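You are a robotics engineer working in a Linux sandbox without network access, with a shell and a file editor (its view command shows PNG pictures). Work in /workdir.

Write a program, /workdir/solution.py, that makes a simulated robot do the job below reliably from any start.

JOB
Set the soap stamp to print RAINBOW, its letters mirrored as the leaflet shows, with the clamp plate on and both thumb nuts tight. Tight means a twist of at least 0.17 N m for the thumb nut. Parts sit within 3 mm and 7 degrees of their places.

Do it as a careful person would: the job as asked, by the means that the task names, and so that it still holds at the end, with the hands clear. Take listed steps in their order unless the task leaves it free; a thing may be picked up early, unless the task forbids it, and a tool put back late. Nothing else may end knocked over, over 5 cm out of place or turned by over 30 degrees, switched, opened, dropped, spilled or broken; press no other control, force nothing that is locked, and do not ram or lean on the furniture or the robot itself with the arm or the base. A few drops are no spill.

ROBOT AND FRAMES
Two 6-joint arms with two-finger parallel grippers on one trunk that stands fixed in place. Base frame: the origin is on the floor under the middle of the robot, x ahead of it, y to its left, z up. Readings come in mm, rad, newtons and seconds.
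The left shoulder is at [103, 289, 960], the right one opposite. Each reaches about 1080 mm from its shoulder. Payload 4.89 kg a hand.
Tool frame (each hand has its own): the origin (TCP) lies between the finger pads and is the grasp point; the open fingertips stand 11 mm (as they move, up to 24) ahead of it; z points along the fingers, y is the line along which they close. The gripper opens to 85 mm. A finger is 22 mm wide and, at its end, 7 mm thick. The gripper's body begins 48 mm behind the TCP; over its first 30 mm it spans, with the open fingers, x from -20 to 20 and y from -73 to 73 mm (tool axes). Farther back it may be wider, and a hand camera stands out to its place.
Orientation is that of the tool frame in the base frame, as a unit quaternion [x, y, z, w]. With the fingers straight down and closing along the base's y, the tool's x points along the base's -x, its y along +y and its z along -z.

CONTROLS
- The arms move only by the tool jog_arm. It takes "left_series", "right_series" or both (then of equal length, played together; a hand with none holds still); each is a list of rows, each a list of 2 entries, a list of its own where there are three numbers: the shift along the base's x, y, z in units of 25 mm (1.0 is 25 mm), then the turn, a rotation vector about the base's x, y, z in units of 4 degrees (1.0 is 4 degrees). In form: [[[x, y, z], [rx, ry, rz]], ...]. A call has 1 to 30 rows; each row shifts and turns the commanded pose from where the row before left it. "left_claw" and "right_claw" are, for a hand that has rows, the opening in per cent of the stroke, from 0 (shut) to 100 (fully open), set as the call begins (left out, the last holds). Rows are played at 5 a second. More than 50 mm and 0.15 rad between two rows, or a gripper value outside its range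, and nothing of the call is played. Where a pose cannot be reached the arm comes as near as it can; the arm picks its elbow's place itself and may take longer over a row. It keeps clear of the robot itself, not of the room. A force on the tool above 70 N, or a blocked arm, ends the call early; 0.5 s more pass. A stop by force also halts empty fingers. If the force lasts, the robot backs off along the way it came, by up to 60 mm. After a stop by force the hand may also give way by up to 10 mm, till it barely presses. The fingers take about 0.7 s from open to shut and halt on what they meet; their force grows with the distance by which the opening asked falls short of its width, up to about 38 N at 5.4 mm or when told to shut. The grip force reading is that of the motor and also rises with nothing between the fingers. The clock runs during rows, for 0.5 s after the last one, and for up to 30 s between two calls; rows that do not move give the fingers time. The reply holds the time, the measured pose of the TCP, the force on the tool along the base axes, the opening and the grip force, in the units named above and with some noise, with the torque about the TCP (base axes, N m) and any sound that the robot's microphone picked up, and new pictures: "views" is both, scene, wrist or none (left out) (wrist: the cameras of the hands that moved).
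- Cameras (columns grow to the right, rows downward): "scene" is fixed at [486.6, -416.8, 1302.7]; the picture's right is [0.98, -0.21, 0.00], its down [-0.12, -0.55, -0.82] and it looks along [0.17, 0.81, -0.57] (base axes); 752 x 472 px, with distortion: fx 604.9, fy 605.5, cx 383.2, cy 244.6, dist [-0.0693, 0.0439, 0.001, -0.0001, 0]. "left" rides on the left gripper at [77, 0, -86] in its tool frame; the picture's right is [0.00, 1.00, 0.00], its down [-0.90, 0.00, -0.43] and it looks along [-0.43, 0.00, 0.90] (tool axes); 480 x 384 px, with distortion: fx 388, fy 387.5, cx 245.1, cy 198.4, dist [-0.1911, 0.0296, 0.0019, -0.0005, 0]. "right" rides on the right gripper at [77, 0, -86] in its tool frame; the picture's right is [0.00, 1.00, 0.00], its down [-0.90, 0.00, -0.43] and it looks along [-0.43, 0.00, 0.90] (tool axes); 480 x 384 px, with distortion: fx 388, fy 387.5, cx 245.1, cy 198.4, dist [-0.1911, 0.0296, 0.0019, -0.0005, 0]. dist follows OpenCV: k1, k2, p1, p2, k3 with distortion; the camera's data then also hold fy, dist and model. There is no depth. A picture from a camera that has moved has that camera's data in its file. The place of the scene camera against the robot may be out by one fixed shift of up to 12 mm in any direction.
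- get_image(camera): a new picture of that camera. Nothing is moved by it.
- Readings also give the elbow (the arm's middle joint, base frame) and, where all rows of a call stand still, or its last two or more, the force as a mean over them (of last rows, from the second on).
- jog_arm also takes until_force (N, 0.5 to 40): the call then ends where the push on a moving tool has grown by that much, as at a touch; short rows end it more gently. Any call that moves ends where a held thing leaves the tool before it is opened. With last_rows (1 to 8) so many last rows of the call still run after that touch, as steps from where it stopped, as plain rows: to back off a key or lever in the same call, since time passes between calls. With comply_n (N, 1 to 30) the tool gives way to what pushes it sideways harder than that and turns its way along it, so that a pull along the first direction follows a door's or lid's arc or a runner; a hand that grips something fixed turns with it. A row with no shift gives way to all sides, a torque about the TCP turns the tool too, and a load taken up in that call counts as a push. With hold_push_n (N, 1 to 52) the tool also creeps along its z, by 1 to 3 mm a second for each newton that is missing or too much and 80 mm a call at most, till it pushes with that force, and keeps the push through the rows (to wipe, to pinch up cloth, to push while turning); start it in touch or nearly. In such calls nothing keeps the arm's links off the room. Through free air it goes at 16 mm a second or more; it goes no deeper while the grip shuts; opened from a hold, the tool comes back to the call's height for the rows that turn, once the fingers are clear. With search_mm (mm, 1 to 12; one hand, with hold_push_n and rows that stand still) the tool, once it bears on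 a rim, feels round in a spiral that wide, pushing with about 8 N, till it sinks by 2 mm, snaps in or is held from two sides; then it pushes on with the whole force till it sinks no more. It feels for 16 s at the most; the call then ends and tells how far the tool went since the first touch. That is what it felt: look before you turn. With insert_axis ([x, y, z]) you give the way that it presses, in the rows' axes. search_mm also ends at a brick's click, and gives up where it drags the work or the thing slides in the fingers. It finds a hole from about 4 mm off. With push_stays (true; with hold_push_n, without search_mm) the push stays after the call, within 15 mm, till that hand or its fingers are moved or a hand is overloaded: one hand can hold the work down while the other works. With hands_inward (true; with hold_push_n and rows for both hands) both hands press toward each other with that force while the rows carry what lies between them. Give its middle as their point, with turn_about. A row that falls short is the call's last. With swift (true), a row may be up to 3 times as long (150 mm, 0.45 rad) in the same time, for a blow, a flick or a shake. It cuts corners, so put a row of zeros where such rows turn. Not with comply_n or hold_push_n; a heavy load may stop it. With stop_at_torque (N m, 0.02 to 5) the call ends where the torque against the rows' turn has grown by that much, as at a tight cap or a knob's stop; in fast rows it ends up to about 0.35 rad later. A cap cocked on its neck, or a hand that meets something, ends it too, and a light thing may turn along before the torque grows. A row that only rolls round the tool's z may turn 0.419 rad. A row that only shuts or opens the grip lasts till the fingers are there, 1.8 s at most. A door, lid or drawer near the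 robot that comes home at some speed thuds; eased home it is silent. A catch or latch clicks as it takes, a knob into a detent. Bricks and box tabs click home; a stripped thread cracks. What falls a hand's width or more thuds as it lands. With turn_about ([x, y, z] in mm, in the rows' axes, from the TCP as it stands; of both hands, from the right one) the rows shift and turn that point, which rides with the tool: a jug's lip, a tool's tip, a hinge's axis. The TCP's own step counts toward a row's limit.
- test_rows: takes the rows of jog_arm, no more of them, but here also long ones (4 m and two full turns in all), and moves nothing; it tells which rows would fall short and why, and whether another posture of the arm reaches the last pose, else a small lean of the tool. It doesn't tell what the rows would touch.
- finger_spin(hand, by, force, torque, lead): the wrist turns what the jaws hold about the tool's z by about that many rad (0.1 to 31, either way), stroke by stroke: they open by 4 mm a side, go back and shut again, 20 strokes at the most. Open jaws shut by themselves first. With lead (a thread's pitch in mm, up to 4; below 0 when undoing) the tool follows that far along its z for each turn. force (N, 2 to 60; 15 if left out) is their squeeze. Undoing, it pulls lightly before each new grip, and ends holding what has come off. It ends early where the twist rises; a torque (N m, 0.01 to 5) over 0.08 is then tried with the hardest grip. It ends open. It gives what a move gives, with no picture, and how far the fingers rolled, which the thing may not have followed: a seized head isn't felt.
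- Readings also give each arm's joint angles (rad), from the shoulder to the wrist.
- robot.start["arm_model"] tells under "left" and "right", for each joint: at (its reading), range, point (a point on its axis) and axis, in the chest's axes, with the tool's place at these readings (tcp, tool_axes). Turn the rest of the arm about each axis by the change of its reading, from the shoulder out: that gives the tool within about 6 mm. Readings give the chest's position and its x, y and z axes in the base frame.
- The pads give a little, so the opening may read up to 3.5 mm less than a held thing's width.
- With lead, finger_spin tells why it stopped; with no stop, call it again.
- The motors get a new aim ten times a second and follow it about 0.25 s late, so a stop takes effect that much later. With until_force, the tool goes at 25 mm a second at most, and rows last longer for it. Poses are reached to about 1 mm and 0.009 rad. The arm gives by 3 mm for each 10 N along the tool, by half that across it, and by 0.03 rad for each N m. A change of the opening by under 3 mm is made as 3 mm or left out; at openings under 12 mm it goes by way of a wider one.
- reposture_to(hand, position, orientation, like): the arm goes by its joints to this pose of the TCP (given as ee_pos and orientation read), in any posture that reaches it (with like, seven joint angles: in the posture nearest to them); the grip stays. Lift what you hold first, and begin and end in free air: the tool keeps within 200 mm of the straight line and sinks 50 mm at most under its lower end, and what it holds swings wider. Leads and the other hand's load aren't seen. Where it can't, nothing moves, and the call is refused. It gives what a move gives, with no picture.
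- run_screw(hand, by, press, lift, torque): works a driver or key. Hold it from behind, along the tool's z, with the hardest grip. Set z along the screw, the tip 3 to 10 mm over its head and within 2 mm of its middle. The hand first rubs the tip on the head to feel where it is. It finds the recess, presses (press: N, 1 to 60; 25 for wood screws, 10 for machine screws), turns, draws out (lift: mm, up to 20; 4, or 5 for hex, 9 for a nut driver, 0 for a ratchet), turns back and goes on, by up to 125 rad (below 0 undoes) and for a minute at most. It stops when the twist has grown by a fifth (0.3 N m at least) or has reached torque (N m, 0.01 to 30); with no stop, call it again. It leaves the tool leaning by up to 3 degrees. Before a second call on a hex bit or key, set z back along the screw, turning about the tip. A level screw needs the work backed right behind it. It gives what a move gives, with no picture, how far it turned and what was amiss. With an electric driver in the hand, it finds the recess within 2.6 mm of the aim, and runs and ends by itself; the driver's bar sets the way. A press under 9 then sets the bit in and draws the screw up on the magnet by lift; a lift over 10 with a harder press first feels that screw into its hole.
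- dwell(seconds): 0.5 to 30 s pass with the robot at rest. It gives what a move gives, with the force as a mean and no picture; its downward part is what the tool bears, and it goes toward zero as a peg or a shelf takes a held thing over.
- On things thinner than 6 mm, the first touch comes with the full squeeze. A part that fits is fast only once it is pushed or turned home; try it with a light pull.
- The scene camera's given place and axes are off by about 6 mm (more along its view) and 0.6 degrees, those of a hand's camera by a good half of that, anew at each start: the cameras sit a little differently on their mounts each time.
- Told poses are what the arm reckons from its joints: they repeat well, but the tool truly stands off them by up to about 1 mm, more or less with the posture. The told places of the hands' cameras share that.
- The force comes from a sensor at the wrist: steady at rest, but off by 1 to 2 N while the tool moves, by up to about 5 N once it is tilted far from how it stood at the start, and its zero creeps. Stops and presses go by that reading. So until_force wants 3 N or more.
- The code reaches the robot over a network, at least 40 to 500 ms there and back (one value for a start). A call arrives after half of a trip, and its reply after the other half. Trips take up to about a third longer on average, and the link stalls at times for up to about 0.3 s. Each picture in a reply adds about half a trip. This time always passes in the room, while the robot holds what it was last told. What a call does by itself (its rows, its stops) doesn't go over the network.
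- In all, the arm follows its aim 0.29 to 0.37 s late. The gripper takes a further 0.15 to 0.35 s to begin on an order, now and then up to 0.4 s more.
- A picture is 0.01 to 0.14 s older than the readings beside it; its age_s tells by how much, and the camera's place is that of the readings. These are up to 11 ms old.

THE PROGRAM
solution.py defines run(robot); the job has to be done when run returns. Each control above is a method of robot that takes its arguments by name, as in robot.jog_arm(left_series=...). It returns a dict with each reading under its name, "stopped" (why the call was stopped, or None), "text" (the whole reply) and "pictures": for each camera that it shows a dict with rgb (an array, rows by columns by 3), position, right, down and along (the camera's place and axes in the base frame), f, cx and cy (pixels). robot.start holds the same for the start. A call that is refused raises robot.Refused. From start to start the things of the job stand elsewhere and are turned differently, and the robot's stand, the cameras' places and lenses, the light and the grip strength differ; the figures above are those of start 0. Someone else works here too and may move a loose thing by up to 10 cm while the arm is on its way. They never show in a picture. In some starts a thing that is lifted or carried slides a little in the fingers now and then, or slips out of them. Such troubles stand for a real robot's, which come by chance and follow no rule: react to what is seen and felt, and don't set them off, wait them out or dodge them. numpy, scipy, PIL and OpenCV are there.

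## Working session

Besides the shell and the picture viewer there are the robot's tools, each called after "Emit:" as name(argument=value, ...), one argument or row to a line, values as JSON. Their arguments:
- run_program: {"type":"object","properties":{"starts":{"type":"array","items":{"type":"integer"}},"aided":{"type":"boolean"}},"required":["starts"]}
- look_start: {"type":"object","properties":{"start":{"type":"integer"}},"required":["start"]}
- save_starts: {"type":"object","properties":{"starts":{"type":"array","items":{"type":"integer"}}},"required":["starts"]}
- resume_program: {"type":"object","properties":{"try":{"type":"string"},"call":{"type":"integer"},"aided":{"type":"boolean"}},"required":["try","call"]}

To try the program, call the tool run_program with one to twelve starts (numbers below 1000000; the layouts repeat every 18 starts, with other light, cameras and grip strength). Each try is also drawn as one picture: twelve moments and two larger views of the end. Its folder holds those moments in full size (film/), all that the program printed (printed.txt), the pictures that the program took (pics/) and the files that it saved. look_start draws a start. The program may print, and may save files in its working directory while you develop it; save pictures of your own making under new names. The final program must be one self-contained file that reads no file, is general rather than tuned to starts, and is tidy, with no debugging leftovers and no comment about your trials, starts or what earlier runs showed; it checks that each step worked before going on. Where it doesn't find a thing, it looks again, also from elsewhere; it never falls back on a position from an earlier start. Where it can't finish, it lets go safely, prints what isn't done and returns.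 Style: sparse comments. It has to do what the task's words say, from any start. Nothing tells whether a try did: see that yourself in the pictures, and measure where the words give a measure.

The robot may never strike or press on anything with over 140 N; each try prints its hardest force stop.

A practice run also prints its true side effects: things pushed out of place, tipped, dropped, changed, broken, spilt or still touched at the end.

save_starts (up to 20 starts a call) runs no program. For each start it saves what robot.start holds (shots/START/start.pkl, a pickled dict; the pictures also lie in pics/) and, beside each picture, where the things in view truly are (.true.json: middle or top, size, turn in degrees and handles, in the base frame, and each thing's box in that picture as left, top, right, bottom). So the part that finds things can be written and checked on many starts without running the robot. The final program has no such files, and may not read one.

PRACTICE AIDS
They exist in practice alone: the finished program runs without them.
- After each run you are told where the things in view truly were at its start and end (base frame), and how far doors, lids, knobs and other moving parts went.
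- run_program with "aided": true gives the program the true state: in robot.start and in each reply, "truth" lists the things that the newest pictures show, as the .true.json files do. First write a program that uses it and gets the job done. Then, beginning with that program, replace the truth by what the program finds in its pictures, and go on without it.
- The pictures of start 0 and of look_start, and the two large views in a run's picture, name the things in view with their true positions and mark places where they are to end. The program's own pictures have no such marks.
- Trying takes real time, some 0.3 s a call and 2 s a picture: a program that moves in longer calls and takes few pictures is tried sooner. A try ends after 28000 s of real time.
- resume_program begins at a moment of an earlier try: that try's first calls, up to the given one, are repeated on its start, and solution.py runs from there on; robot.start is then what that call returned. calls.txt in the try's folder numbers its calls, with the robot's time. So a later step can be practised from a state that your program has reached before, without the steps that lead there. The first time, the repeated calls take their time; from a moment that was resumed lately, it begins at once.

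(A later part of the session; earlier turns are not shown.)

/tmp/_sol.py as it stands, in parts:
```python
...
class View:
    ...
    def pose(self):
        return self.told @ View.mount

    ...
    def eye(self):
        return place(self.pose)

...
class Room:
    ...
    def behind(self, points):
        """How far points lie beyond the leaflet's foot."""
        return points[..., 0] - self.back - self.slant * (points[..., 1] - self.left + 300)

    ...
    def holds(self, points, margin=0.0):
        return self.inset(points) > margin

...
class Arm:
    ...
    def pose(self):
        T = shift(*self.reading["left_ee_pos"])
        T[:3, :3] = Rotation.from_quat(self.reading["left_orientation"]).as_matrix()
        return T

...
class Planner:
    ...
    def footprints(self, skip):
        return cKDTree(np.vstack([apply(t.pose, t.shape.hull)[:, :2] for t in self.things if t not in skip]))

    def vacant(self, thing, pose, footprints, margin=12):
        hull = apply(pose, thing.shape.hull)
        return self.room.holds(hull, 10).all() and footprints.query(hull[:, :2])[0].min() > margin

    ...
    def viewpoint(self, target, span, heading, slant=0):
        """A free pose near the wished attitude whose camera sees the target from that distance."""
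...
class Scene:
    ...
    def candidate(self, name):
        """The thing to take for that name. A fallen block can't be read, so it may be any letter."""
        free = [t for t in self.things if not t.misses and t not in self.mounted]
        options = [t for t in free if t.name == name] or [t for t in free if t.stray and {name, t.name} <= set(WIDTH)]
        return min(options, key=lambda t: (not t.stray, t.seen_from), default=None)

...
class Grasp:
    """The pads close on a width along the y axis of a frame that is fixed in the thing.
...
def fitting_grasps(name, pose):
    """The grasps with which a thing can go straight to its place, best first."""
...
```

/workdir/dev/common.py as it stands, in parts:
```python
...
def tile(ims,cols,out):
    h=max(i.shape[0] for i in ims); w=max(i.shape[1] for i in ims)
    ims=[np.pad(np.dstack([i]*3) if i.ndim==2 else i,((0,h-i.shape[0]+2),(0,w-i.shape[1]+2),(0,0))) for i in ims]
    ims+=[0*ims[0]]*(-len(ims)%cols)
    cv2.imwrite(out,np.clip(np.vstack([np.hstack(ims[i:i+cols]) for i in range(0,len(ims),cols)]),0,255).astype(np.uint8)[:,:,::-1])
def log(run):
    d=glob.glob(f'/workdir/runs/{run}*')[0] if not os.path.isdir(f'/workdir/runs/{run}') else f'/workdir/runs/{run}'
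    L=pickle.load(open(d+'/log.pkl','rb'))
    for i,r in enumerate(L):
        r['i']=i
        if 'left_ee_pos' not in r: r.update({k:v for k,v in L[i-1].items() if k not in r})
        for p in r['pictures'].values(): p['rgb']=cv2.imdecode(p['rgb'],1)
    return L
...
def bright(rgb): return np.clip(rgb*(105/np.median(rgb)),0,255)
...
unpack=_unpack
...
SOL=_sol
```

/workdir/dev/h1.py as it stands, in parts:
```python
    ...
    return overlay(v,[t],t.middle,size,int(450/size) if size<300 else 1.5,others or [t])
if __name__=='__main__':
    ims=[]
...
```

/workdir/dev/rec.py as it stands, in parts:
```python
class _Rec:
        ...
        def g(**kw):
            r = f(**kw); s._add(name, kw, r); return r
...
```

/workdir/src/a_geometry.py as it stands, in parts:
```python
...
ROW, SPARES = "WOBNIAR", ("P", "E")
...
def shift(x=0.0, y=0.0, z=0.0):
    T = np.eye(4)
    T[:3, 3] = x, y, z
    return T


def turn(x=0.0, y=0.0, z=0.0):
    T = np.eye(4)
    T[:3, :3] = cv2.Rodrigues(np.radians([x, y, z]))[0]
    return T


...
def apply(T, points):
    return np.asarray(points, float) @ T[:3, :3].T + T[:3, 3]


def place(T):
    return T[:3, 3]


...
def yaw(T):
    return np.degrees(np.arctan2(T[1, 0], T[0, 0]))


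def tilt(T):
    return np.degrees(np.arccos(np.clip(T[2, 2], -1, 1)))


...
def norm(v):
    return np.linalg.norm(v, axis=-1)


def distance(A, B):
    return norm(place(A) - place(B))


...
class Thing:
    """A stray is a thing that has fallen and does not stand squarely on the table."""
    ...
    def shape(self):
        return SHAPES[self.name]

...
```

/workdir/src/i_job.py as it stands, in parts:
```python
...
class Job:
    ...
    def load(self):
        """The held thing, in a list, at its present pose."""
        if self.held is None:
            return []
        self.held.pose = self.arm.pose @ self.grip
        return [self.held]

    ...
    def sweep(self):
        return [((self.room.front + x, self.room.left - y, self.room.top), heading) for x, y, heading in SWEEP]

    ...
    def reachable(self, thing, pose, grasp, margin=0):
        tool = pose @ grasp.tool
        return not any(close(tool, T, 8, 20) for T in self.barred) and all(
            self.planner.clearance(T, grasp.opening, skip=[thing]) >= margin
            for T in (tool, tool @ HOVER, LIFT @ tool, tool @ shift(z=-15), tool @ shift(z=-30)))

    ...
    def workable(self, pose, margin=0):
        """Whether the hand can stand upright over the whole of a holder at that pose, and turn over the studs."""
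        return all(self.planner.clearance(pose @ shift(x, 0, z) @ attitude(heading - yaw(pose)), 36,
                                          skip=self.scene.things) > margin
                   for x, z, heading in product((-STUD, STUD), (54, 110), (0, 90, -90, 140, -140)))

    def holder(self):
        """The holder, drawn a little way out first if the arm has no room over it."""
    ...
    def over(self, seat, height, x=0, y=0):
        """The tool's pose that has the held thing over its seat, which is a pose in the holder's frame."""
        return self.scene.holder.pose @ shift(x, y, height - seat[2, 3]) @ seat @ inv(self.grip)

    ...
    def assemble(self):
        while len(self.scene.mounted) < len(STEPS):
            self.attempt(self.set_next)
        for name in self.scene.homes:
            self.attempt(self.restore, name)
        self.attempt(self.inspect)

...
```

Emit:
run_program(
  starts=[112,113,114,115,116,119,126,127,128,129],
)

```text
start 112: the program ran to its end; ended at 753 s after 221 calls; force stops 0; side effects: none; picture: runs/029_start112/film.png
truly, at the start (base frame, mm): stamp holder middle [722.0, 144.0, 758.0], turned -81.0 degrees; w letter block middle [829.0, 284.0, 758.0], turned 144.0 degrees; o letter block middle [621.0, 289.0, 758.0], turned 174.0 degrees; b letter block middle [709.0, -3.0, 758.0], turned 32.0 degrees; n letter block middle [854.0, 207.0, 758.0], turned 159.0 degrees; i letter block middle [742.0, 362.0, 758.0], turned -171.0 degrees; a letter block middle [837.0, 381.0, 758.0], turned 15.0 degrees; r letter block middle [661.0, 299.0, 758.0], turned -110.0 degrees; clamp plate middle [831.0, 55.0, 758.0], turned -95.0 degrees; thumb nut middle [633.0, 225.0, 747.0], turned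 -76.0 degrees; thumb nut middle [629.0, 431.0, 747.0], turned -48.0 degrees; p letter block middle [643.0, 346.0, 758.0], turned -87.0 degrees; lid middle [867.0, -150.0, 845.0], turned -20.0 degrees; e letter block middle [636.0, 158.0, 758.0], turned -88.0 degrees; purple dye bottle middle [867.0, -150.0, 805.0], turned -20.0 degrees; lid middle [918.0, -112.0, 845.0], turned -40.0 degrees
truly, at the end (base frame, mm): stamp holder middle [722.0, 145.0, 758.0], turned -81.0 degrees; w letter block middle [715.0, 188.0, 770.0], turned -81.0 degrees; o letter block middle [718.0, 169.0, 770.0], turned -81.0 degrees; b letter block middle [721.0, 154.0, 770.0], turned -81.0 degrees; n letter block middle [723.0, 140.0, 770.0], turned -81.0 degrees; i letter block middle [725.0, 128.0, 770.0], turned 99.0 degrees; a letter block middle [727.0, 115.0, 770.0], turned -81.0 degrees; r letter block middle [730.0, 100.0, 770.0], turned -81.0 degrees; clamp plate middle [722.0, 145.0, 764.0], turned -81.0 degrees; thumb nut middle [708.0, 232.0, 775.0], turned -33.0 degrees; thumb nut middle [736.0, 58.0, 775.0], turned -161.0 degrees; e letter block middle [636.0, 158.0, 758.0], turned -88.0 degrees; plate rest middle [831.0, 55.0, 747.0], turned -95.0 degrees; p letter block middle [643.0, 346.0, 758.0], turned -87.0 degrees; lid middle [918.0, -112.0, 845.0], turned -40.0 degrees; lid middle [867.0, -150.0, 845.0], turned -20.0 degrees
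a part slipped out of the fingers; trying again
the stamp is set to RAINBOW

start 113: the program ran to its end; ended at 784 s after 273 calls; force stops 0; side effects: none; picture: runs/029_start113/film.png
truly, at the start (base frame, mm): stamp holder middle [776.0, 241.0, 758.0], turned -82.0 degrees; w letter block middle [690.0, 378.0, 758.0], turned 92.0 degrees; o letter block middle [689.0, 109.0, 758.0], turned 13.0 degrees; b letter block middle [863.0, 401.0, 758.0], turned 78.0 degrees; n letter block middle [852.0, 324.0, 758.0], turned -83.0 degrees; i letter block middle [771.0, 408.0, 758.0], turned 43.0 degrees; a letter block middle [905.0, 357.0, 758.0], turned 139.0 degrees; r letter block middle [678.0, 68.0, 758.0], turned 94.0 degrees; clamp plate middle [866.0, 194.0, 758.0], turned -95.0 degrees; thumb nut middle [842.0, 537.0, 747.0], turned 157.0 degrees; thumb nut middle [778.0, 474.0, 747.0], turned 25.0 degrees; p letter block middle [693.0, 446.0, 758.0], turned -87.0 degrees; e letter block middle [686.0, 258.0, 758.0], turned -88.0 degrees; lid middle [917.0, -50.0, 845.0], turned -20.0 degrees; purple dye bottle middle [917.0, -50.0, 805.0], turned -20.0 degrees
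truly, at the end (base frame, mm): stamp holder middle [776.0, 241.0, 758.0], turned -82.0 degrees; w letter block middle [771.0, 285.0, 770.0], turned -82.0 degrees; o letter block middle [773.0, 266.0, 770.0], turned 98.0 degrees; b letter block middle [775.0, 251.0, 770.0], turned -82.0 degrees; n letter block middle [777.0, 237.0, 770.0], turned 98.0 degrees; i letter block middle [779.0, 224.0, 770.0], turned 98.0 degrees; a letter block middle [781.0, 212.0, 770.0], turned -82.0 degrees; r letter block middle [783.0, 196.0, 770.0], turned -82.0 degrees; clamp plate middle [777.0, 241.0, 764.0], turned -82.0 degrees; thumb nut middle [788.0, 154.0, 775.0], turned 42.0 degrees; thumb nut middle [764.0, 328.0, 775.0], turned 89.0 degrees; e letter block middle [686.0, 258.0, 758.0], turned -88.0 degrees; plate rest middle [866.0, 194.0, 747.0], turned -95.0 degrees; p letter block middle [693.0, 446.0, 758.0], turned -87.0 degrees; lid middle [968.0, -12.0, 845.0], turned -40.0 degrees; lid middle [917.0, -50.0, 845.0], turned -20.0 degrees
the stamp is set to RAINBOW

start 114: the program ran to its end; ended at 731 s after 179 calls; force stops 0; side effects: none; picture: runs/029_start114/film.png
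truly, at the start (base frame, mm): stamp holder middle [619.0, 230.0, 758.0], turned -87.0 degrees; w letter block middle [734.0, 323.0, 758.0], turned 160.0 degrees; o letter block middle [539.0, 178.0, 758.0], turned -115.0 degrees; b letter block middle [545.0, 332.0, 758.0], turned -157.0 degrees; n letter block middle [633.0, 586.0, 758.0], turned 25.0 degrees; i letter block middle [525.0, 220.0, 758.0], turned 148.0 degrees; a letter block middle [733.0, 382.0, 758.0], turned 5.0 degrees; clamp plate middle [712.0, 158.0, 758.0], turned -101.0 degrees; thumb nut middle [561.0, 515.0, 747.0], turned 165.0 degrees; thumb nut middle [639.0, 484.0, 747.0], turned -40.0 degrees; lid middle [767.0, -50.0, 845.0], turned -20.0 degrees; purple dye bottle middle [767.0, -50.0, 805.0], turned -20.0 degrees; lid middle [818.0, -12.0, 845.0], turned -40.0 degrees; p letter block middle [543.0, 446.0, 758.0], turned -87.0 degrees; plate rest middle [712.0, 158.0, 747.0], turned -101.0 degrees; red dye bottle middle [818.0, -12.0, 805.0], turned -40.0 degrees
truly, at the end (base frame, mm): stamp holder middle [619.0, 230.0, 758.0], turned -87.0 degrees; w letter block middle [617.0, 274.0, 770.0], turned -87.0 degrees; o letter block middle [618.0, 255.0, 770.0], turned 93.0 degrees; b letter block middle [619.0, 240.0, 770.0], turned -87.0 degrees; n letter block middle [620.0, 225.0, 770.0], turned -87.0 degrees; i letter block middle [620.0, 213.0, 770.0], turned 93.0 degrees; a letter block middle [621.0, 200.0, 770.0], turned -87.0 degrees; r letter block middle [622.0, 183.0, 770.0], turned -87.0 degrees; clamp plate middle [620.0, 230.0, 764.0], turned -86.0 degrees; thumb nut middle [624.0, 142.0, 775.0], turned 122.0 degrees; thumb nut middle [614.0, 318.0, 775.0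], turned 18.0 degrees; e letter block middle [536.0, 258.0, 758.0], turned -88.0 degrees; plate rest middle [712.0, 158.0, 747.0], turned -101.0 degrees; p letter block middle [543.0, 446.0, 758.0], turned -87.0 degrees; lid middle [818.0, -12.0, 845.0], turned -40.0 degrees; lid middle [767.0, -50.0, 845.0], turned -20.0 degrees
the stamp is set to RAINBOW

start 115: the program ran to its end; ended at 771 s after 196 calls; force stops 0; side effects: none; picture: runs/029_start115/film.png
truly, at the start (base frame, mm): stamp holder middle [735.0, 230.0, 758.0], turned -86.0 degrees; w letter block middle [888.0, 268.0, 758.0], turned 0.0 degrees; o letter block middle [624.0, 377.0, 758.0], turned -65.0 degrees; b letter block middle [597.0, 83.0, 758.0], turned 139.0 degrees; n letter block middle [860.0, 443.0, 758.0], turned -66.0 degrees; i letter block middle [670.0, 207.0, 758.0], turned 53.0 degrees; a letter block middle [782.0, 485.0, 758.0], turned -116.0 degrees; r letter block middle [893.0, 176.0, 758.0], turned 36.0 degrees; clamp plate middle [822.0, 243.0, 758.0], turned -90.0 degrees; thumb nut middle [790.0, 435.0, 747.0], turned -131.0 degrees; thumb nut middle [698.0, 377.0, 747.0], turned 154.0 degrees; lid middle [867.0, -50.0, 845.0], turned -20.0 degrees; purple dye bottle middle [867.0, -50.0, 805.0], turned -20.0 degrees; e letter block middle [636.0, 258.0, 758.0], turned -88.0 degrees; lid middle [918.0, -12.0, 845.0], turned -40.0 degrees; p letter block middle [643.0, 446.0, 758.0], turned -87.0 degrees
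truly, at the end (base frame, mm): stamp holder middle [735.0, 231.0, 758.0], turned -86.0 degrees; w letter block middle [732.0, 275.0, 770.0], turned -86.0 degrees; o letter block middle [733.0, 255.0, 770.0], turned 94.0 degrees; b letter block middle [735.0, 240.0, 770.0], turned -86.0 degrees; n letter block middle [736.0, 226.0, 770.0], turned -86.0 degrees; i letter block middle [737.0, 213.0, 770.0], turned 94.0 degrees; a letter block middle [737.0, 201.0, 770.0], turned -86.0 degrees; r letter block middle [739.0, 184.0, 770.0], turned -86.0 degrees; clamp plate middle [735.0, 231.0, 764.0], turned -86.0 degrees; thumb nut middle [729.0, 318.0, 775.0], turned -66.0 degrees; thumb nut middle [741.0, 143.0, 775.0], turned 131.0 degrees; plate rest middle [822.0, 243.0, 747.0], turned -90.0 degrees; e letter block middle [636.0, 258.0, 758.0], turned -88.0 degrees; p letter block middle [643.0, 446.0, 758.0], turned -87.0 degrees; lid middle [918.0, -12.0, 845.0], turned -40.0 degrees; lid middle [867.0, -50.0, 845.0], turned -20.0 degrees
the stamp is set to RAINBOW

start 116: the program ran to its end; ended at 708 s after 206 calls; force stops 0; side effects: none; picture: runs/029_start116/film.png
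truly, at the start (base frame, mm): stamp holder middle [715.0, 135.0, 758.0], turned -91.0 degrees; w letter block middle [832.0, 363.0, 758.0], turned 98.0 degrees; o letter block middle [676.0, 431.0, 758.0], turned 130.0 degrees; b letter block middle [644.0, 200.0, 758.0], turned 32.0 degrees; n letter block middle [801.0, 309.0, 758.0], turned -43.0 degrees; i letter block middle [642.0, 63.0, 758.0], turned 157.0 degrees; a letter block middle [657.0, 297.0, 758.0], turned -12.0 degrees; r letter block middle [812.0, -3.0, 758.0], turned 175.0 degrees; clamp plate middle [853.0, 135.0, 758.0], turned -66.0 degrees; thumb nut middle [612.0, 106.0, 747.0], turned -99.0 degrees; thumb nut middle [854.0, 281.0, 747.0], turned -21.0 degrees; lid middle [867.0, -150.0, 845.0], turned -20.0 degrees; purple dye bottle middle [867.0, -150.0, 805.0], turned -20.0 degrees; lid middle [918.0, -112.0, 845.0], turned -40.0 degrees; p letter block middle [643.0, 346.0, 758.0], turned -87.0 degrees; e letter block middle [636.0, 158.0, 758.0], turned -88.0 degrees
truly, at the end (base frame, mm): stamp holder middle [715.0, 136.0, 758.0], turned -91.0 degrees; w letter block middle [715.0, 180.0, 770.0], turned -91.0 degrees; o letter block middle [715.0, 161.0, 770.0], turned -91.0 degrees; b letter block middle [715.0, 145.0, 770.0], turned -91.0 degrees; n letter block middle [715.0, 131.0, 770.0], turned 89.0 degrees; i letter block middle [714.0, 119.0, 770.0], turned 89.0 degrees; a letter block middle [714.0, 106.0, 770.0], turned -91.0 degrees; r letter block middle [715.0, 90.0, 770.0], turned -91.0 degrees; clamp plate middle [715.0, 135.0, 764.0], turned -90.0 degrees; thumb nut middle [716.0, 224.0, 775.0], turned -39.0 degrees; thumb nut middle [713.0, 48.0, 775.0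], turned -21.0 degrees; e letter block middle [636.0, 158.0, 758.0], turned -88.0 degrees; plate rest middle [853.0, 135.0, 747.0], turned -66.0 degrees; p letter block middle [643.0, 346.0, 758.0], turned -87.0 degrees; lid middle [918.0, -112.0, 845.0], turned -40.0 degrees; lid middle [867.0, -150.0, 845.0], turned -20.0 degrees
the stamp is set to RAINBOW

start 119: the program ran to its end; ended at 746 s after 206 calls; force stops 0; side effects: none; picture: runs/029_start119/film.png
truly, at the start (base frame, mm): stamp holder middle [703.0, 391.0, 758.0], turned 116.0 degrees; w letter block middle [535.0, 409.0, 758.0], turned 93.0 degrees; o letter block middle [611.0, 156.0, 758.0], turned -86.0 degrees; b letter block middle [783.0, 183.0, 758.0], turned -176.0 degrees; n letter block middle [535.0, 254.0, 758.0], turned -114.0 degrees; i letter block middle [597.0, 349.0, 758.0], turned -84.0 degrees; a letter block middle [622.0, 69.0, 758.0], turned 10.0 degrees; r letter block middle [640.0, -17.0, 758.0], turned 179.0 degrees; clamp plate middle [720.0, 126.0, 758.0], turned -82.0 degrees; thumb nut middle [556.0, 40.0, 747.0], turned -4.0 degrees; thumb nut middle [575.0, 205.0, 747.0], turned 90.0 degrees; p letter block middle [543.0, 346.0, 758.0], turned -87.0 degrees; e letter block middle [536.0, 158.0, 758.0], turned -88.0 degrees; lid middle [767.0, -150.0, 845.0], turned -20.0 degrees; lid middle [818.0, -112.0, 845.0], turned -40.0 degrees; purple dye bottle middle [767.0, -150.0, 805.0], turned -20.0 degrees
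truly, at the end (base frame, mm): stamp holder middle [721.0, 311.0, 758.0], turned 140.0 degrees; w letter block middle [687.0, 339.0, 770.0], turned -40.0 degrees; o letter block middle [702.0, 327.0, 770.0], turned 140.0 degrees; b letter block middle [714.0, 317.0, 770.0], turned -40.0 degrees; n letter block middle [725.0, 308.0, 770.0], turned 140.0 degrees; i letter block middle [734.0, 300.0, 770.0], turned -40.0 degrees; a letter block middle [744.0, 291.0, 770.0], turned -40.0 degrees; r letter block middle [756.0, 281.0, 770.0], turned -40.0 degrees; clamp plate middle [720.0, 311.0, 764.0], turned -40.0 degrees; thumb nut middle [654.0, 368.0, 775.0], turned -10.0 degrees; thumb nut middle [789.0, 254.0, 775.0], turned 65.0 degrees; p letter block middle [543.0, 346.0, 758.0], turned -87.0 degrees; plate rest middle [720.0, 126.0, 747.0], turned -82.0 degrees; leaflet middle [957.0, 256.0, 873.0], turned -102.0 degrees; e letter block middle [536.0, 158.0, 758.0], turned -88.0 degrees; lid middle [818.0, -112.0, 845.0], turned -40.0 degrees
the stamp is set to RAINBOW

start 126: the program ran to its end; ended at 835 s after 221 calls; force stops 0; side effects: none; picture: runs/029_start126/film.png
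truly, at the start (base frame, mm): stamp holder middle [619.0, 178.0, 758.0], turned -82.0 degrees; w letter block middle [531.0, 442.0, 758.0], turned 104.0 degrees; o letter block middle [729.0, 290.0, 758.0], turned -32.0 degrees; b letter block middle [719.0, 341.0, 758.0], turned -55.0 degrees; n letter block middle [798.0, 347.0, 758.0], turned 70.0 degrees; i letter block middle [591.0, 434.0, 758.0], turned -86.0 degrees; a letter block middle [660.0, 324.0, 758.0], turned 57.0 degrees; r letter block middle [536.0, 153.0, 758.0], turned 180.0 degrees; clamp plate middle [735.0, 136.0, 758.0], turned -95.0 degrees; thumb nut middle [511.0, 291.0, 747.0], turned -178.0 degrees; thumb nut middle [599.0, 498.0, 747.0], turned 111.0 degrees; p letter block middle [543.0, 396.0, 758.0], turned -87.0 degrees; lid middle [767.0, -100.0, 845.0], turned -20.0 degrees; lid middle [818.0, -62.0, 845.0], turned -40.0 degrees; purple dye bottle middle [767.0, -100.0, 805.0], turned -20.0 degrees; e letter block middle [536.0, 208.0, 758.0], turned -88.0 degrees
truly, at the end (base frame, mm): stamp holder middle [618.0, 179.0, 758.0], turned -82.0 degrees; w letter block middle [612.0, 222.0, 770.0], turned -82.0 degrees; o letter block middle [615.0, 204.0, 770.0], turned 98.0 degrees; b letter block middle [617.0, 189.0, 770.0], turned -82.0 degrees; n letter block middle [619.0, 174.0, 770.0], turned -82.0 degrees; i letter block middle [621.0, 162.0, 770.0], turned -82.0 degrees; a letter block middle [623.0, 149.0, 770.0], turned -82.0 degrees; r letter block middle [625.0, 133.0, 770.0], turned -81.0 degrees; clamp plate middle [619.0, 178.0, 764.0], turned -81.0 degrees; thumb nut middle [631.0, 92.0, 775.0], turned 171.0 degrees; thumb nut middle [606.0, 266.0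, 775.0], turned -40.0 degrees; e letter block middle [536.0, 208.0, 758.0], turned -88.0 degrees; plate rest middle [735.0, 136.0, 747.0], turned -95.0 degrees; lid middle [818.0, -62.0, 845.0], turned -40.0 degrees; lid middle [767.0, -100.0, 845.0], turned -20.0 degrees; red dye bottle middle [818.0, -62.0, 805.0], turned -40.0 degrees
a part slipped out of the fingers; trying again
a part slipped out of the fingers; trying again
a part slipped out of the fingers; trying again
the stamp is set to RAINBOW

start 127: the program ran to its end; ended at 663 s after 180 calls; force stops 0; side effects: none; picture: runs/029_start127/film.png
truly, at the start (base frame, mm): stamp holder middle [738.0, 106.0, 758.0], turned -90.0 degrees; w letter block middle [674.0, 110.0, 758.0], turned 6.0 degrees; o letter block middle [641.0, -4.0, 758.0], turned 28.0 degrees; b letter block middle [665.0, 49.0, 758.0], turned -106.0 degrees; n letter block middle [696.0, 391.0, 758.0], turned -102.0 degrees; i letter block middle [827.0, 314.0, 758.0], turned -97.0 degrees; a letter block middle [880.0, 252.0, 758.0], turned 176.0 degrees; r letter block middle [642.0, 254.0, 758.0], turned 169.0 degrees; clamp plate middle [822.0, 125.0, 758.0], turned -98.0 degrees; thumb nut middle [693.0, 286.0, 747.0], turned 120.0 degrees; thumb nut middle [723.0, 342.0, 747.0], turned 70.0 degrees; p letter block middle [643.0, 346.0, 758.0], turned -87.0 degrees; e letter block middle [636.0, 158.0, 758.0], turned -88.0 degrees; lid middle [867.0, -150.0, 845.0], turned -20.0 degrees; purple dye bottle middle [867.0, -150.0, 805.0], turned -20.0 degrees; lid middle [918.0, -112.0, 845.0], turned -40.0 degrees
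truly, at the end (base frame, mm): stamp holder middle [737.0, 106.0, 758.0], turned -90.0 degrees; w letter block middle [738.0, 150.0, 770.0], turned -90.0 degrees; o letter block middle [738.0, 131.0, 770.0], turned 90.0 degrees; b letter block middle [738.0, 116.0, 770.0], turned -90.0 degrees; n letter block middle [737.0, 102.0, 770.0], turned 90.0 degrees; i letter block middle [738.0, 89.0, 770.0], turned -90.0 degrees; a letter block middle [738.0, 76.0, 770.0], turned -91.0 degrees; r letter block middle [737.0, 60.0, 770.0], turned -90.0 degrees; clamp plate middle [738.0, 106.0, 764.0], turned -90.0 degrees; thumb nut middle [738.0, 194.0, 775.0], turned 171.0 degrees; thumb nut middle [737.0, 18.0, 775.0], turned 67.0 degrees; plate rest middle [822.0, 125.0, 747.0], turned -98.0 degrees; e letter block middle [636.0, 158.0, 758.0], turned -88.0 degrees; lid middle [918.0, -112.0, 845.0], turned -40.0 degrees; lid middle [867.0, -150.0, 845.0], turned -20.0 degrees; p letter block middle [643.0, 346.0, 758.0], turned -87.0 degrees
the stamp is set to RAINBOW

start 128: the program ran to its end; ended at 722 s after 219 calls; force stops 0; side effects: none; picture: runs/029_start128/film.png
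truly, at the start (base frame, mm): stamp holder middle [719.0, 216.0, 758.0], turned -88.0 degrees; w letter block middle [764.0, 359.0, 758.0], turned 16.0 degrees; o letter block middle [765.0, 484.0, 758.0], turned -3.0 degrees; b letter block middle [681.0, 71.0, 758.0], turned 24.0 degrees; n letter block middle [640.0, 299.0, 758.0], turned -104.0 degrees; i letter block middle [912.0, 109.0, 758.0], turned 89.0 degrees; a letter block middle [717.0, 376.0, 758.0], turned 30.0 degrees; r letter block middle [638.0, 350.0, 758.0], turned -60.0 degrees; clamp plate middle [813.0, 197.0, 758.0], turned -86.0 degrees; thumb nut middle [923.0, 152.0, 747.0], turned 114.0 degrees; thumb nut middle [643.0, 151.0, 747.0], turned -96.0 degrees; p letter block middle [643.0, 396.0, 758.0], turned -87.0 degrees; e letter block middle [636.0, 208.0, 758.0], turned -88.0 degrees; lid middle [867.0, -100.0, 845.0], turned -20.0 degrees; purple dye bottle middle [867.0, -100.0, 805.0], turned -20.0 degrees; lid middle [918.0, -62.0, 845.0], turned -40.0 degrees
truly, at the end (base frame, mm): stamp holder middle [719.0, 216.0, 758.0], turned -88.0 degrees; w letter block middle [718.0, 260.0, 770.0], turned -88.0 degrees; o letter block middle [719.0, 241.0, 770.0], turned 92.0 degrees; b letter block middle [719.0, 226.0, 770.0], turned -88.0 degrees; n letter block middle [720.0, 212.0, 770.0], turned 92.0 degrees; i letter block middle [720.0, 199.0, 770.0], turned -88.0 degrees; a letter block middle [721.0, 186.0, 770.0], turned -88.0 degrees; r letter block middle [721.0, 170.0, 770.0], turned -88.0 degrees; clamp plate middle [719.0, 216.0, 764.0], turned -87.0 degrees; thumb nut middle [722.0, 128.0, 775.0], turned 79.0 degrees; thumb nut middle [716.0, 304.0, 775.0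], turned -39.0 degrees; e letter block middle [636.0, 208.0, 758.0], turned -88.0 degrees; plate rest middle [813.0, 197.0, 747.0], turned -86.0 degrees; lid middle [918.0, -62.0, 845.0], turned -40.0 degrees; lid middle [867.0, -100.0, 845.0], turned -20.0 degrees; red dye bottle middle [918.0, -62.0, 805.0], turned -40.0 degrees
the stamp is set to RAINBOW

start 129: the program ran to its end; ended at 920 s after 289 calls; force stops 0; side effects: none; picture: runs/029_start129/film.png
truly, at the start (base frame, mm): stamp holder middle [704.0, 161.0, 758.0], turned -89.0 degrees; w letter block middle [623.0, 194.0, 758.0], turned -169.0 degrees; o letter block middle [694.0, 16.0, 758.0], turned 163.0 degrees; b letter block middle [631.0, 289.0, 758.0], turned -152.0 degrees; n letter block middle [827.0, 276.0, 758.0], turned -172.0 degrees; i letter block middle [647.0, 492.0, 758.0], turned 145.0 degrees; a letter block middle [782.0, 298.0, 758.0], turned 152.0 degrees; r letter block middle [789.0, 251.0, 758.0], turned -83.0 degrees; clamp plate middle [811.0, 111.0, 758.0], turned -91.0 degrees; thumb nut middle [662.0, 391.0, 747.0], turned -32.0 degrees; thumb nut middle [623.0, 22.0, 747.0], turned 16.0 degrees; p letter block middle [643.0, 346.0, 758.0], turned -87.0 degrees; e letter block middle [636.0, 158.0, 758.0], turned -88.0 degrees; lid middle [867.0, -150.0, 845.0], turned -20.0 degrees; purple dye bottle middle [867.0, -150.0, 805.0], turned -20.0 degrees; lid middle [918.0, -112.0, 845.0], turned -40.0 degrees
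truly, at the end (base frame, mm): stamp holder middle [704.0, 161.0, 758.0], turned -88.0 degrees; w letter block middle [703.0, 205.0, 770.0], turned -88.0 degrees; o letter block middle [703.0, 186.0, 770.0], turned 92.0 degrees; b letter block middle [704.0, 171.0, 770.0], turned -88.0 degrees; n letter block middle [704.0, 156.0, 770.0], turned 92.0 degrees; i letter block middle [704.0, 144.0, 770.0], turned -88.0 degrees; a letter block middle [705.0, 131.0, 770.0], turned -88.0 degrees; r letter block middle [705.0, 116.0, 770.0], turned -88.0 degrees; clamp plate middle [704.0, 161.0, 764.0], turned -88.0 degrees; thumb nut middle [706.0, 73.0, 775.0], turned -101.0 degrees; thumb nut middle [701.0, 249.0, 775.0], turned 81.0 degrees; e letter block middle [636.0, 158.0, 758.0], turned -88.0 degrees; plate rest middle [811.0, 111.0, 747.0], turned -91.0 degrees; p letter block middle [643.0, 346.0, 758.0], turned -87.0 degrees; leaflet middle [1033.0, 250.0, 873.0], turned -93.0 degrees; lid middle [918.0, -112.0, 845.0], turned -40.0 degrees
the stamp is set to RAINBOW
```

```bash
cd /workdir; cp solution.py bak/final_029.py; grep -il "crack" runs/029_*/calls.txt runs/029_*/printed.txt; tail -12 runs/029_start126/calls.txt | cut -c1-200; python3 - <<'EOF'
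import sys; sys.path.insert(0,'/workdir/dev')
from common import *
# sounds and spin results in the recorded batch
import collections
c=collections.Counter()
for s in range(99,108):
    L=log('027_start%d'%s)
    for r in L:
        if r['call'][0]=='finger_spin': c[(r['stopped'] or '')[:70]]+=1
        for k in r:
            if 'sound' in k or 'heard' in k: c[k,str(r[k])[:40]]+=1
print(c)
ims=[]
for s in (112,119,126,129):
    f=sorted(glob.glob(f'/workdir/runs/029_start{s}/pics/*_left.png'))[-1]; ims.append(bright(cv2.imread(f)[:,:,::-1].astype(np.float32)))
tile(ims,2,'/workdir/view/q.png')
EOF
```

```text
210 657.2 s jog_arm
211 659.8 s jog_arm
212 659.9 s get_image
213 662.0 s jog_arm
214 663.4 s jog_arm
215 729.3 s finger_spin
216 791.5 s finger_spin
217 825.9 s finger_spin
218 827.5 s jog_arm
219 830.6 s jog_arm
220 833.1 s jog_arm
221 835.0 s jog_arm
Counter({'': 36, 'the twist at the wrist rose to the torque asked for': 18})
```

View /workdir/view/q.png

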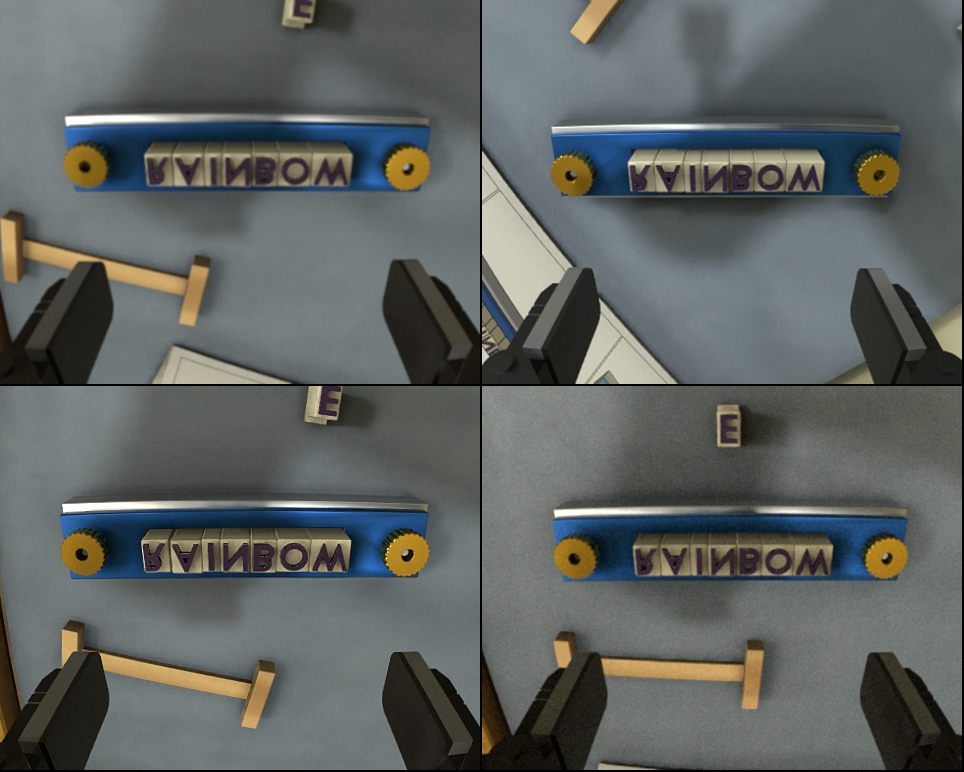

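```bash
cd /workdir; python3 - <<'EOF'
import sys; sys.path.insert(0,'/workdir/dev')
from common import *
import re
# layouts relative to the table, from the recorded first checkpoints
for s in list(range(90,108)):
    run=('026' if s<99 else '027')+'_start%d'%s; S=pickle.load(open(f'/workdir/runs/{run}/states.pkl','rb')); ks=sorted(S); job=unpack(S[ks[1]],None); R=job.room
    rel=lambda t:(round(t.pose[0,3]-R.front),round(R.left-t.pose[1,3]),round(yaw(t.pose)))
    T={t.name:t for t in job.scene.things}; sm=np.array([rel(t)[:2] for t in job.scene.loose])
    P=np.array([place(t.pose) for t in job.scene.loose]); D=norm(P[:,None]-P)+1e3*np.eye(len(P))
    print(s%18,'room',round(R.front),round(R.left),round(R.back-R.front),round(R.slant,2),'H',rel(T['holder']),'P',rel(T['plate']),'small x',sm[:,0].min(),sm[:,0].max(),'y',sm[:,1].min(),sm[:,1].max(),'gap',round(D.min()),'leaf',round(-R.behind(P).max()),len(sm))
L=log('027_start100'); print([r['text'][-420:] for r in L if r['call'][0]=='finger_spin'][2])
EOF
```

```text
0 room 483 597 398 0.02 H (135, 419, -82) P (251, 461, -95) small x 27 315 y 99 445 gap 47 leaf 84 11
1 room 582 546 388 0.09 H (155, 439, -90) P (239, 421, -98) small x 54 297 y 155 550 gap 56 leaf 91 11
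2 room 582 597 402 -0.1 H (137, 381, -88) P (230, 399, -86) small x 54 341 y 112 526 gap 44 leaf 76 11
3 room 585 546 354 0.06 H (120, 385, -89) P (226, 435, -91) small x 38 242 y 54 531 gap 38 leaf 113 11
4 room 582 549 359 0.27 H (141, 404, -81) P (249, 492, -95) small x 40 273 y 116 551 gap 41 leaf 76 11
5 room 633 645 365 0.08 H (143, 405, -82) P (233, 452, -96) small x 45 272 y 108 578 gap 43 leaf 93 11
6 room 483 645 380 0.05 H (136, 416, -87) P (229, 487, -101) small x 42 323 y 59 468 gap 40 leaf 50 11
7 room 582 648 392 -0.13 H (152, 417, -86) P (239, 404, -90) small x 15 310 y 162 564 gap 51 leaf 98 11
8 room 582 546 376 -0.04 H (134, 410, -91) P (272, 410, -67) small x 31 273 y 114 548 gap 43 leaf 102 11
9 room 684 546 382 0.18 H (141, 421, -90) P (261, 452, -88) small x 10 247 y 98 520 gap 40 leaf 132 11
10 room 582 597 365 -0.28 H (142, 428, -89) P (225, 441, -88) small x 36 171 y 55 570 gap 40 leaf 124 11
11 room 480 549 378 0.21 H (223, 158, -64) P (239, 422, -82) small x 55 302 y 139 566 gap 54 leaf 62 11
12 room 582 549 386 0.24 H (150, 426, -90) P (230, 437, -87) small x 54 301 y 102 545 gap 35 leaf 29 11
13 room 633 597 365 0.08 H (135, 391, -80) P (233, 449, -93) small x 30 311 y 94 550 gap 53 leaf 48 11
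14 room 480 546 400 0.03 H (156, 387, -91) P (240, 456, -100) small x 51 342 y 39 538 gap 58 leaf 55 11
15 room 483 546 395 0.0 H (124, 420, -87) P (212, 424, -87) small x 28 336 y 150 562 gap 48 leaf 59 11
16 room 480 546 378 0.0 H (142, 393, -95) P (238, 428, -86) small x 50 327 y 59 505 gap 38 leaf 51 11
17 room 432 696 372 -0.07 H (143, 458, -102) P (252, 447, -83) small x 55 321 y 51 497 gap 57 leaf 61 11
]
right_mean force: [0.5, -0.29, 0.65]
right_torque: [0.05, 0.09, 0.0]
right_grip_width: 85.2
right_gripper_force: 0.0
right_joint angles: [-0.304, -0.485, 0.0, 2.091, 1.604, 1.569, -0.304]
right_elbow: [-127.1, -354.0, 1336.1]
chest position: [-0.0, 0.1, 960.0]
chest axes: [[1.0, 0.0, 0.0], [0.0, 1.0, 0.0], [0.0, 0.0, 1.0]]
fingers rolled: 4.049
strokes: 4
stopped: the twist at the wrist rose to the torque asked for
```

```bash
cd /workdir; cat > dev/mock.py <<'EOF'
# kinematic dry run of the planning on made-up layouts
from common import *
import copy as C, io, contextlib
SOL.dbg=lambda *a:None; SOL.checkpoint=lambda j:None; SOL.fit=lambda *a,**k:None; SOL.support=lambda *a:(1,1); SOL.PLANNING_SECONDS=40
run='027_start100'; S=pickle.load(open(f'/workdir/runs/{run}/states.pkl','rb')); k0=sorted(S)[1]
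class MArm(Arm):
    pose=property(lambda s:s.T); opening=property(lambda s:s.w); force=np.zeros(3)
    def follow(s,poses,opening=None,picture=False):
        s.came_from=s.T; s.T=poses[-1]; s.w=s.w if opening is None else opening
    def feel(s,stops,force,step): s.T=stops[-1]; return False
    def lower(s,depth,force=4,step=1): s.T=shift(z=-5)@s.T; return True
    def set_opening(s,o): s.w=o or s.job.next_width
    def view(s): return None
    def jog(s,*a,**k): pass
    def settle(s,goal,*a): s.T=goal
    def spin(s,*a): s.T=shift(z=-5.6)@s.T; return 50
class MScene(Scene):
    def observe(s,*a): pass
    def refit(s,*a): pass
    def realign(s,*a): pass
    def shows(s,p,v,least=0.5): return least==0.5
    def recalibrate(s): pass
    def hunt(s,name,v):
        for t in s.gone:
            t.misses=0; t.stray=tilt(t.pose)>5; s.things.append(t)
        for t in s.things: t.misses=0
        s.gone=[]
    def forget(s,t): s.things.remove(t); s.gone.append(t); s.last_seen[t.name]=t.middle
class MJob(Job):
    def take(s,t,g): s.next_width=g.width; s.takes.append(t.name+('~' if g.rough else '')); Job.take(s,t,g)
    def measure_grip(s,v): pass
    def sink(s,seat,*a): s.arm.T=s.over(seat,seat[2,3])
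    def close_up(s,gap): pass
def layout(seed,wild):
    R=np.random.default_rng(seed); job=unpack(C.deepcopy(S[k0]),None); job.__class__=MJob; job.arm.__class__=MArm; job.scene.__class__=MScene; job.scene.gone=[]
    job.takes=[]; job.plan_until=0; job.arm.job=job; room=job.room; room.front=R.choice([433,483,533,583,633,683]); room.left=R.choice([547,597,647,697]); room.right=room.left-600
    room.back=room.front+R.uniform(354,404); room.slant=np.clip(R.normal(0.04,0.14),-.28,.28)
    at=lambda x,y,a,z=0: shift(room.front+x,room.left-y,room.top+z)@turn(z=a)
    things=job.scene.things; things.clear()
    def add(name,gen,margin,inset=8):
        for i in range(3000):
            t=Thing(name,gen()); H=apply(t.pose,t.shape.hull)
            if room.holds(H,inset).all() and -room.behind(H).max()>15 and (not things or job.planner.footprints([]).query(H[:,:2])[0].min()>margin): things.append(t); return t
        raise ValueError
    add('P',lambda:at(60,201,-87),0); add('E',lambda:at(53,389,-88),0)
    anywhere=lambda z=0:at(R.uniform(30,350),R.uniform(30,570),R.uniform(-180,0),z)
    if wild!=1: job.scene.holder=add('holder',lambda:at(R.uniform(118,158),R.uniform(378,460),R.uniform(-102,-78)),15)
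    p=add('plate',(lambda:anywhere(14)) if wild==2 else lambda:at(R.uniform(210,272),R.uniform(398,492),R.uniform(-102,-70),14),20); things.append(Thing('rest',shift(z=-14)@p.pose))
    if wild==1: job.scene.holder=add('holder',anywhere,15)
    for n in list(ROW)+['nut','nut']: add(n,lambda:at(R.uniform(12,345),R.uniform(38,580),R.uniform(0,360)*(n!='nut')),16,0).seen_from=300
    job.arm.T=job.arm.came_from=job.planner.viewpoint(job.sweep()[-1][0],310,40); job.arm.w=85; job.arm.reading=dict(time_s=0,stopped=None)
    return job
def rel(job,t): return (round(t.pose[0,3]-job.room.front),round(job.room.left-t.pose[1,3]),round(yaw(t.pose)))
if __name__=='__main__':
    a,b,limit=map(int,sys.argv[1:4]); t00=time.time()
    for seed in range(a,b):
        if time.time()-t00>limit: break
        try: job=layout(seed,seed%3)
        except ValueError: continue
        H0=job.scene.holder.pose; info=(job.room.front,job.room.left,'H',rel(job,job.scene.holder),'P',rel(job,job.scene.candidate('plate'))); out=io.StringIO(); t0=time.time(); r='ok'
        with contextlib.redirect_stdout(out):
            try: job.assemble()
            except GiveUp as e: r=f'FAIL {len(job.scene.mounted)} {e}'
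        tr=sorted(set(l.replace('; trying again','') for l in out.getvalue().splitlines() if 'trying' in l))
        print(seed,r,str(info).replace('np.int64',''),'takes',len(job.takes),'moved',round(distance(H0,job.scene.holder.pose)),round(time.time()-t0),'s',tr,flush=True)
EOF
cd dev; export OMP_NUM_THREADS=1 OPENBLAS_NUM_THREADS=1; (timeout 570 python3 mock.py 0 1000 420 > /tmp/a1.txt 2>&1 &  timeout 570 python3 mock.py 1000 2000 420 > /tmp/a2.txt 2>&1; wait); cat /tmp/a1.txt /tmp/a2.txt | wc -l; cat /tmp/a1.txt /tmp/a2.txt | grep -v '\[\]$' | cut -c1-260 | head -50
```

```text
189
2 FAIL 7 one step kept going wrong ((683), (597), 'H', (122, 427, -85), 'P', (302, 378, -107)) takes 9 moved 0 58 s ['the plate lay out of reach of a good grasp']
4 FAIL 0 one step kept going wrong ((633), (697), 'H', (287, 124, -23), 'P', (215, 455, -90)) takes 0 moved 0 6 s ['there is no room for the arm over the holder']
5 FAIL 7 one step kept going wrong ((633), (697), 'H', (129, 382, -93), 'P', (161, 54, -171)) takes 10 moved 0 60 s ['the plate lay out of reach of a good grasp']
13 FAIL 0 one step kept going wrong ((683), (697), 'H', (267, 203, -167), 'P', (226, 405, -72)) takes 0 moved 0 8 s ['there is no room for the arm over the holder']
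20 FAIL 7 one step kept going wrong ((683), (597), 'H', (139, 412, -100), 'P', (127, 70, -171)) takes 9 moved 0 58 s ['the plate lay out of reach of a good grasp']
25 ok ((583), (547), 'H', (119, 253, -112), 'P', (233, 398, -96)) takes 13 moved 0 7 s ['the letter B lay out of reach of a good grasp']
31 FAIL 0 one step kept going wrong ((583), (697), 'H', (256, 143, -104), 'P', (239, 462, -101)) takes 0 moved 0 6 s ['there is no room for the arm over the holder']
39 ok ((683), (647), 'H', (130, 425, -83), 'P', (219, 420, -72)) takes 17 moved 0 8 s ['the letter I lay out of reach of a good grasp']
52 FAIL 0 one step kept going wrong ((683), (647), 'H', (204, 131, -41), 'P', (210, 450, -71)) takes 0 moved 0 6 s ['there is no room for the arm over the holder']
65 FAIL 7 one step kept going wrong ((483), (547), 'H', (142, 401, -101), 'P', (226, 89, -176)) takes 9 moved 0 60 s ['the plate lay out of reach of a good grasp']
72 ok ((683), (697), 'H', (123, 437, -95), 'P', (246, 403, -93)) takes 14 moved 0 7 s ['the letter I lay out of reach of a good grasp']
82 FAIL 0 one step kept going wrong ((633), (697), 'H', (306, 73, -161), 'P', (271, 436, -72)) takes 0 moved 0 4 s ['there is no room for the arm over the holder']
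86 ok ((683), (647), 'H', (133, 408, -83), 'P', (135, 122, -46)) takes 14 moved 0 7 s ['the letter A lay out of reach of a good grasp']
1012 FAIL 0 one step kept going wrong ((633), (597), 'H', (215, 101, -2), 'P', (263, 444, -81)) takes 0 moved 0 6 s ['there is no room for the arm over the holder']
1019 FAIL 7 one step kept going wrong ((533), (547), 'H', (151, 395, -85), 'P', (122, 90, -13)) takes 9 moved 0 58 s ['the plate lay out of reach of a good grasp']
1027 FAIL 0 one step kept going wrong ((583), (547), 'H', (145, 90, -173), 'P', (211, 483, -70)) takes 0 moved 0 5 s ['there is no room for the arm over the holder']
1028 FAIL 7 one step kept going wrong ((583), (697), 'H', (125, 447, -91), 'P', (151, 82, -20)) takes 8 moved 0 62 s ['the plate lay out of reach of a good grasp']
1030 FAIL 0 one step kept going wrong ((533), (547), 'H', (123, 129, -41), 'P', (228, 402, -102)) takes 0 moved 0 5 s ['there is no room for the arm over the holder']
1031 ok ((683), (647), 'H', (145, 394, -85), 'P', (291, 195, -68)) takes 13 moved 0 7 s ['the letter R lay out of reach of a good grasp']
1045 FAIL 0 one step kept going wrong ((633), (697), 'H', (142, 89, -164), 'P', (245, 469, -84)) takes 0 moved 0 5 s ['there is no room for the arm over the holder']
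1048 FAIL 0 one step kept going wrong ((633), (647), 'H', (137, 82, -24), 'P', (224, 465, -99)) takes 0 moved 0 5 s ['there is no room for the arm over the holder']
1057 FAIL 0 one step kept going wrong ((683), (597), 'H', (153, 103, -43), 'P', (221, 433, -79)) takes 0 moved 0 4 s ['there is no room for the arm over the holder']
1058 FAIL 7 one step kept going wrong ((683), (547), 'H', (150, 418, -81), 'P', (310, 137, -74)) takes 10 moved 0 61 s ['the plate lay out of reach of a good grasp']
1066 FAIL 0 one step kept going wrong ((683), (597), 'H', (179, 113, -34), 'P', (233, 473, -79)) takes 0 moved 0 5 s ['there is no room for the arm over the holder']
1081 FAIL 0 one step kept going wrong ((583), (597), 'H', (246, 116, -9), 'P', (225, 485, -95)) takes 0 moved 0 6 s ['there is no room for the arm over the holder']
1082 ok ((583), (647), 'H', (149, 415, -96), 'P', (105, 239, -116)) takes 13 moved 0 7 s ['the letter I lay out of reach of a good grasp']
1084 FAIL 0 one step kept going wrong ((483), (697), 'H', (221, 90, -5), 'P', (212, 459, -99)) takes 0 moved 0 4 s ['there is no room for the arm over the holder']
1092 FAIL 7 one step kept going wrong ((683), (547), 'H', (158, 423, -100), 'P', (271, 477, -90)) takes 11 moved 0 60 s ['the plate lay out of reach of a good grasp']
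```

```bash
cd /workdir/dev; cat > q13.py <<'EOF'
from mock import *
for seed in (4,13,31,52,82,1012,1027,1030,1045,1048,1057,1066,1081,1084):
    job=layout(seed,seed%3); H=job.scene.holder; fp=job.planner.footprints([H])
    g=[g for g in fitting_grasps('holder',H.pose) if job.reachable(H,H.pose,g)]
    need=None
    for c in (0,5,10,15,20,25,30):
        ok=[(x,l) for x in (0,-20,20,-40,40) for h in (0,180) for l in (0,15,-15,30,-30,45,-45) for s in (1,-1) if job.reachable(H,H.pose,Grasp(shift(x,0,16+c/6+abs(l)/6)@turn(z=h),48,l,l/6,cant=(s*c,0)))]
        if ok: need=(c,ok[0]); break
    n=[0,0]
    for x,y,a in product(range(-240,241,20),range(-400,101,20),range(-90,90,15)):
        T=shift(x,y)@H.pose@turn(z=a)
        if job.planner.vacant(H,T,fp,14) and job.workable(T,4): n[0]+=1; n[1]+=max(abs(x),abs(y))<=150 and abs(a)<=24
    print(seed,job.room.front,job.room.left,rel(job,H),'grasps',len(g),'cant',need,'places',n)
for seed in (2,5,20,65,1019,1028,1058,1092):
    job=layout(seed,seed%3); H=job.scene.candidate('plate'); need=None; job.scene.things[:]=[t for t in job.scene.things if t.name not in ROW]
    for c in (0,5,10,15,20,25,30):
        ok=[(x,l) for x in (0,-20,20,-40,40) for h in (0,180) for l in (0,15,-15,30,-30,45,-45) for s in (1,-1) if job.reachable(H,H.pose,Grasp(shift(x,0,10-c/3)@turn(z=h),40,l,l/6,cant=(s*c,0)))]
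        if ok: need=(c,ok[0]); break
    print(seed,job.room.front,job.room.left,rel(job,H),'cant',need)
L=log('027_start101'); print([(r['i'],r['left_contact_force'],r['left_grip_width']) for r in L[8:18]])
L=log('027_start100'); print([(r['left_contact_force'][2]) for r in L if abs(r['left_grip_width']-40)<1.5][:6],[(r['left_contact_force'][2]) for r in L if abs(r['left_grip_width']-52)<1.5][:3])
EOF
timeout 560 python3 q13.py
```

```text
4 633 697 (287, 124, -23) grasps 0 cant (5, (20, 0)) places [19, 4]
13 683 697 (267, 203, -167) grasps 18 cant (0, (0, 0)) places [19, 0]
31 583 697 (256, 143, -104) grasps 34 cant (0, (0, 15)) places [42, 0]
52 683 647 (204, 131, -41) grasps 10 cant (0, (0, 15)) places [0, 0]
82 633 697 (306, 73, -161) grasps 0 cant (5, (40, -45)) places [0, 0]
1012 633 597 (215, 101, -2) grasps 0 cant (15, (0, 0)) places [9, 0]
1027 583 547 (145, 90, -173) grasps 0 cant (15, (40, -30)) places [73, 13]
1030 533 547 (123, 129, -41) grasps 22 cant (0, (0, 15)) places [5, 0]
1045 633 697 (142, 89, -164) grasps 1 cant (0, (0, -45)) places [33, 0]
1048 633 647 (137, 82, -24) grasps 0 cant (5, (20, 30)) places [5, 0]
1057 683 597 (153, 103, -43) grasps 6 cant (0, (0, 30)) places [46, 0]
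1066 683 597 (179, 113, -34) grasps 0 cant (0, (40, 15)) places [69, 0]
1081 583 597 (246, 116, -9) grasps 0 cant (10, (0, 15)) places [21, 0]
1084 483 697 (221, 90, -5) grasps 0 cant (10, (0, 0)) places [78, 0]
2 683 597 (302, 378, -107) cant (10, (0, 0))
5 633 697 (161, 54, -171) cant (15, (40, 30))
20 683 597 (127, 70, -171) cant None
65 483 547 (226, 89, -176) cant None
1019 533 547 (122, 90, -13) cant (15, (0, 30))
1028 583 697 (151, 82, -20) cant (5, (0, 45))
1058 683 547 (310, 137, -74) cant (10, (-20, 15))
1092 683 547 (271, 477, -90) cant (0, (0, -45))
[(8, [-0.4, 0.1, -0.3], 85.3), (9, [-0.2, 0.4, 0.1], 60.3), (10, [-0.2, 0.2, -0.6], 60.3), (11, [-7.1, -0.2, 1.2], 48.0), (12, [-7.1, -0.2, 1.2], 48.0), (13, [-0.3, 0.1, -13.3], 48.0), (14, [-0.3, 0.5, -12.8], 48.0), (15, [0.1, 0.2, -12.6], 48.0), (16, [0.0, 0.2, -12.6], 48.0), (17, [0.0, 0.2, -12.6], 48.0)]
[0.4, 0.4, -1.8, -1.4, -1.4, -1.2] [0.3, 0.5]
```

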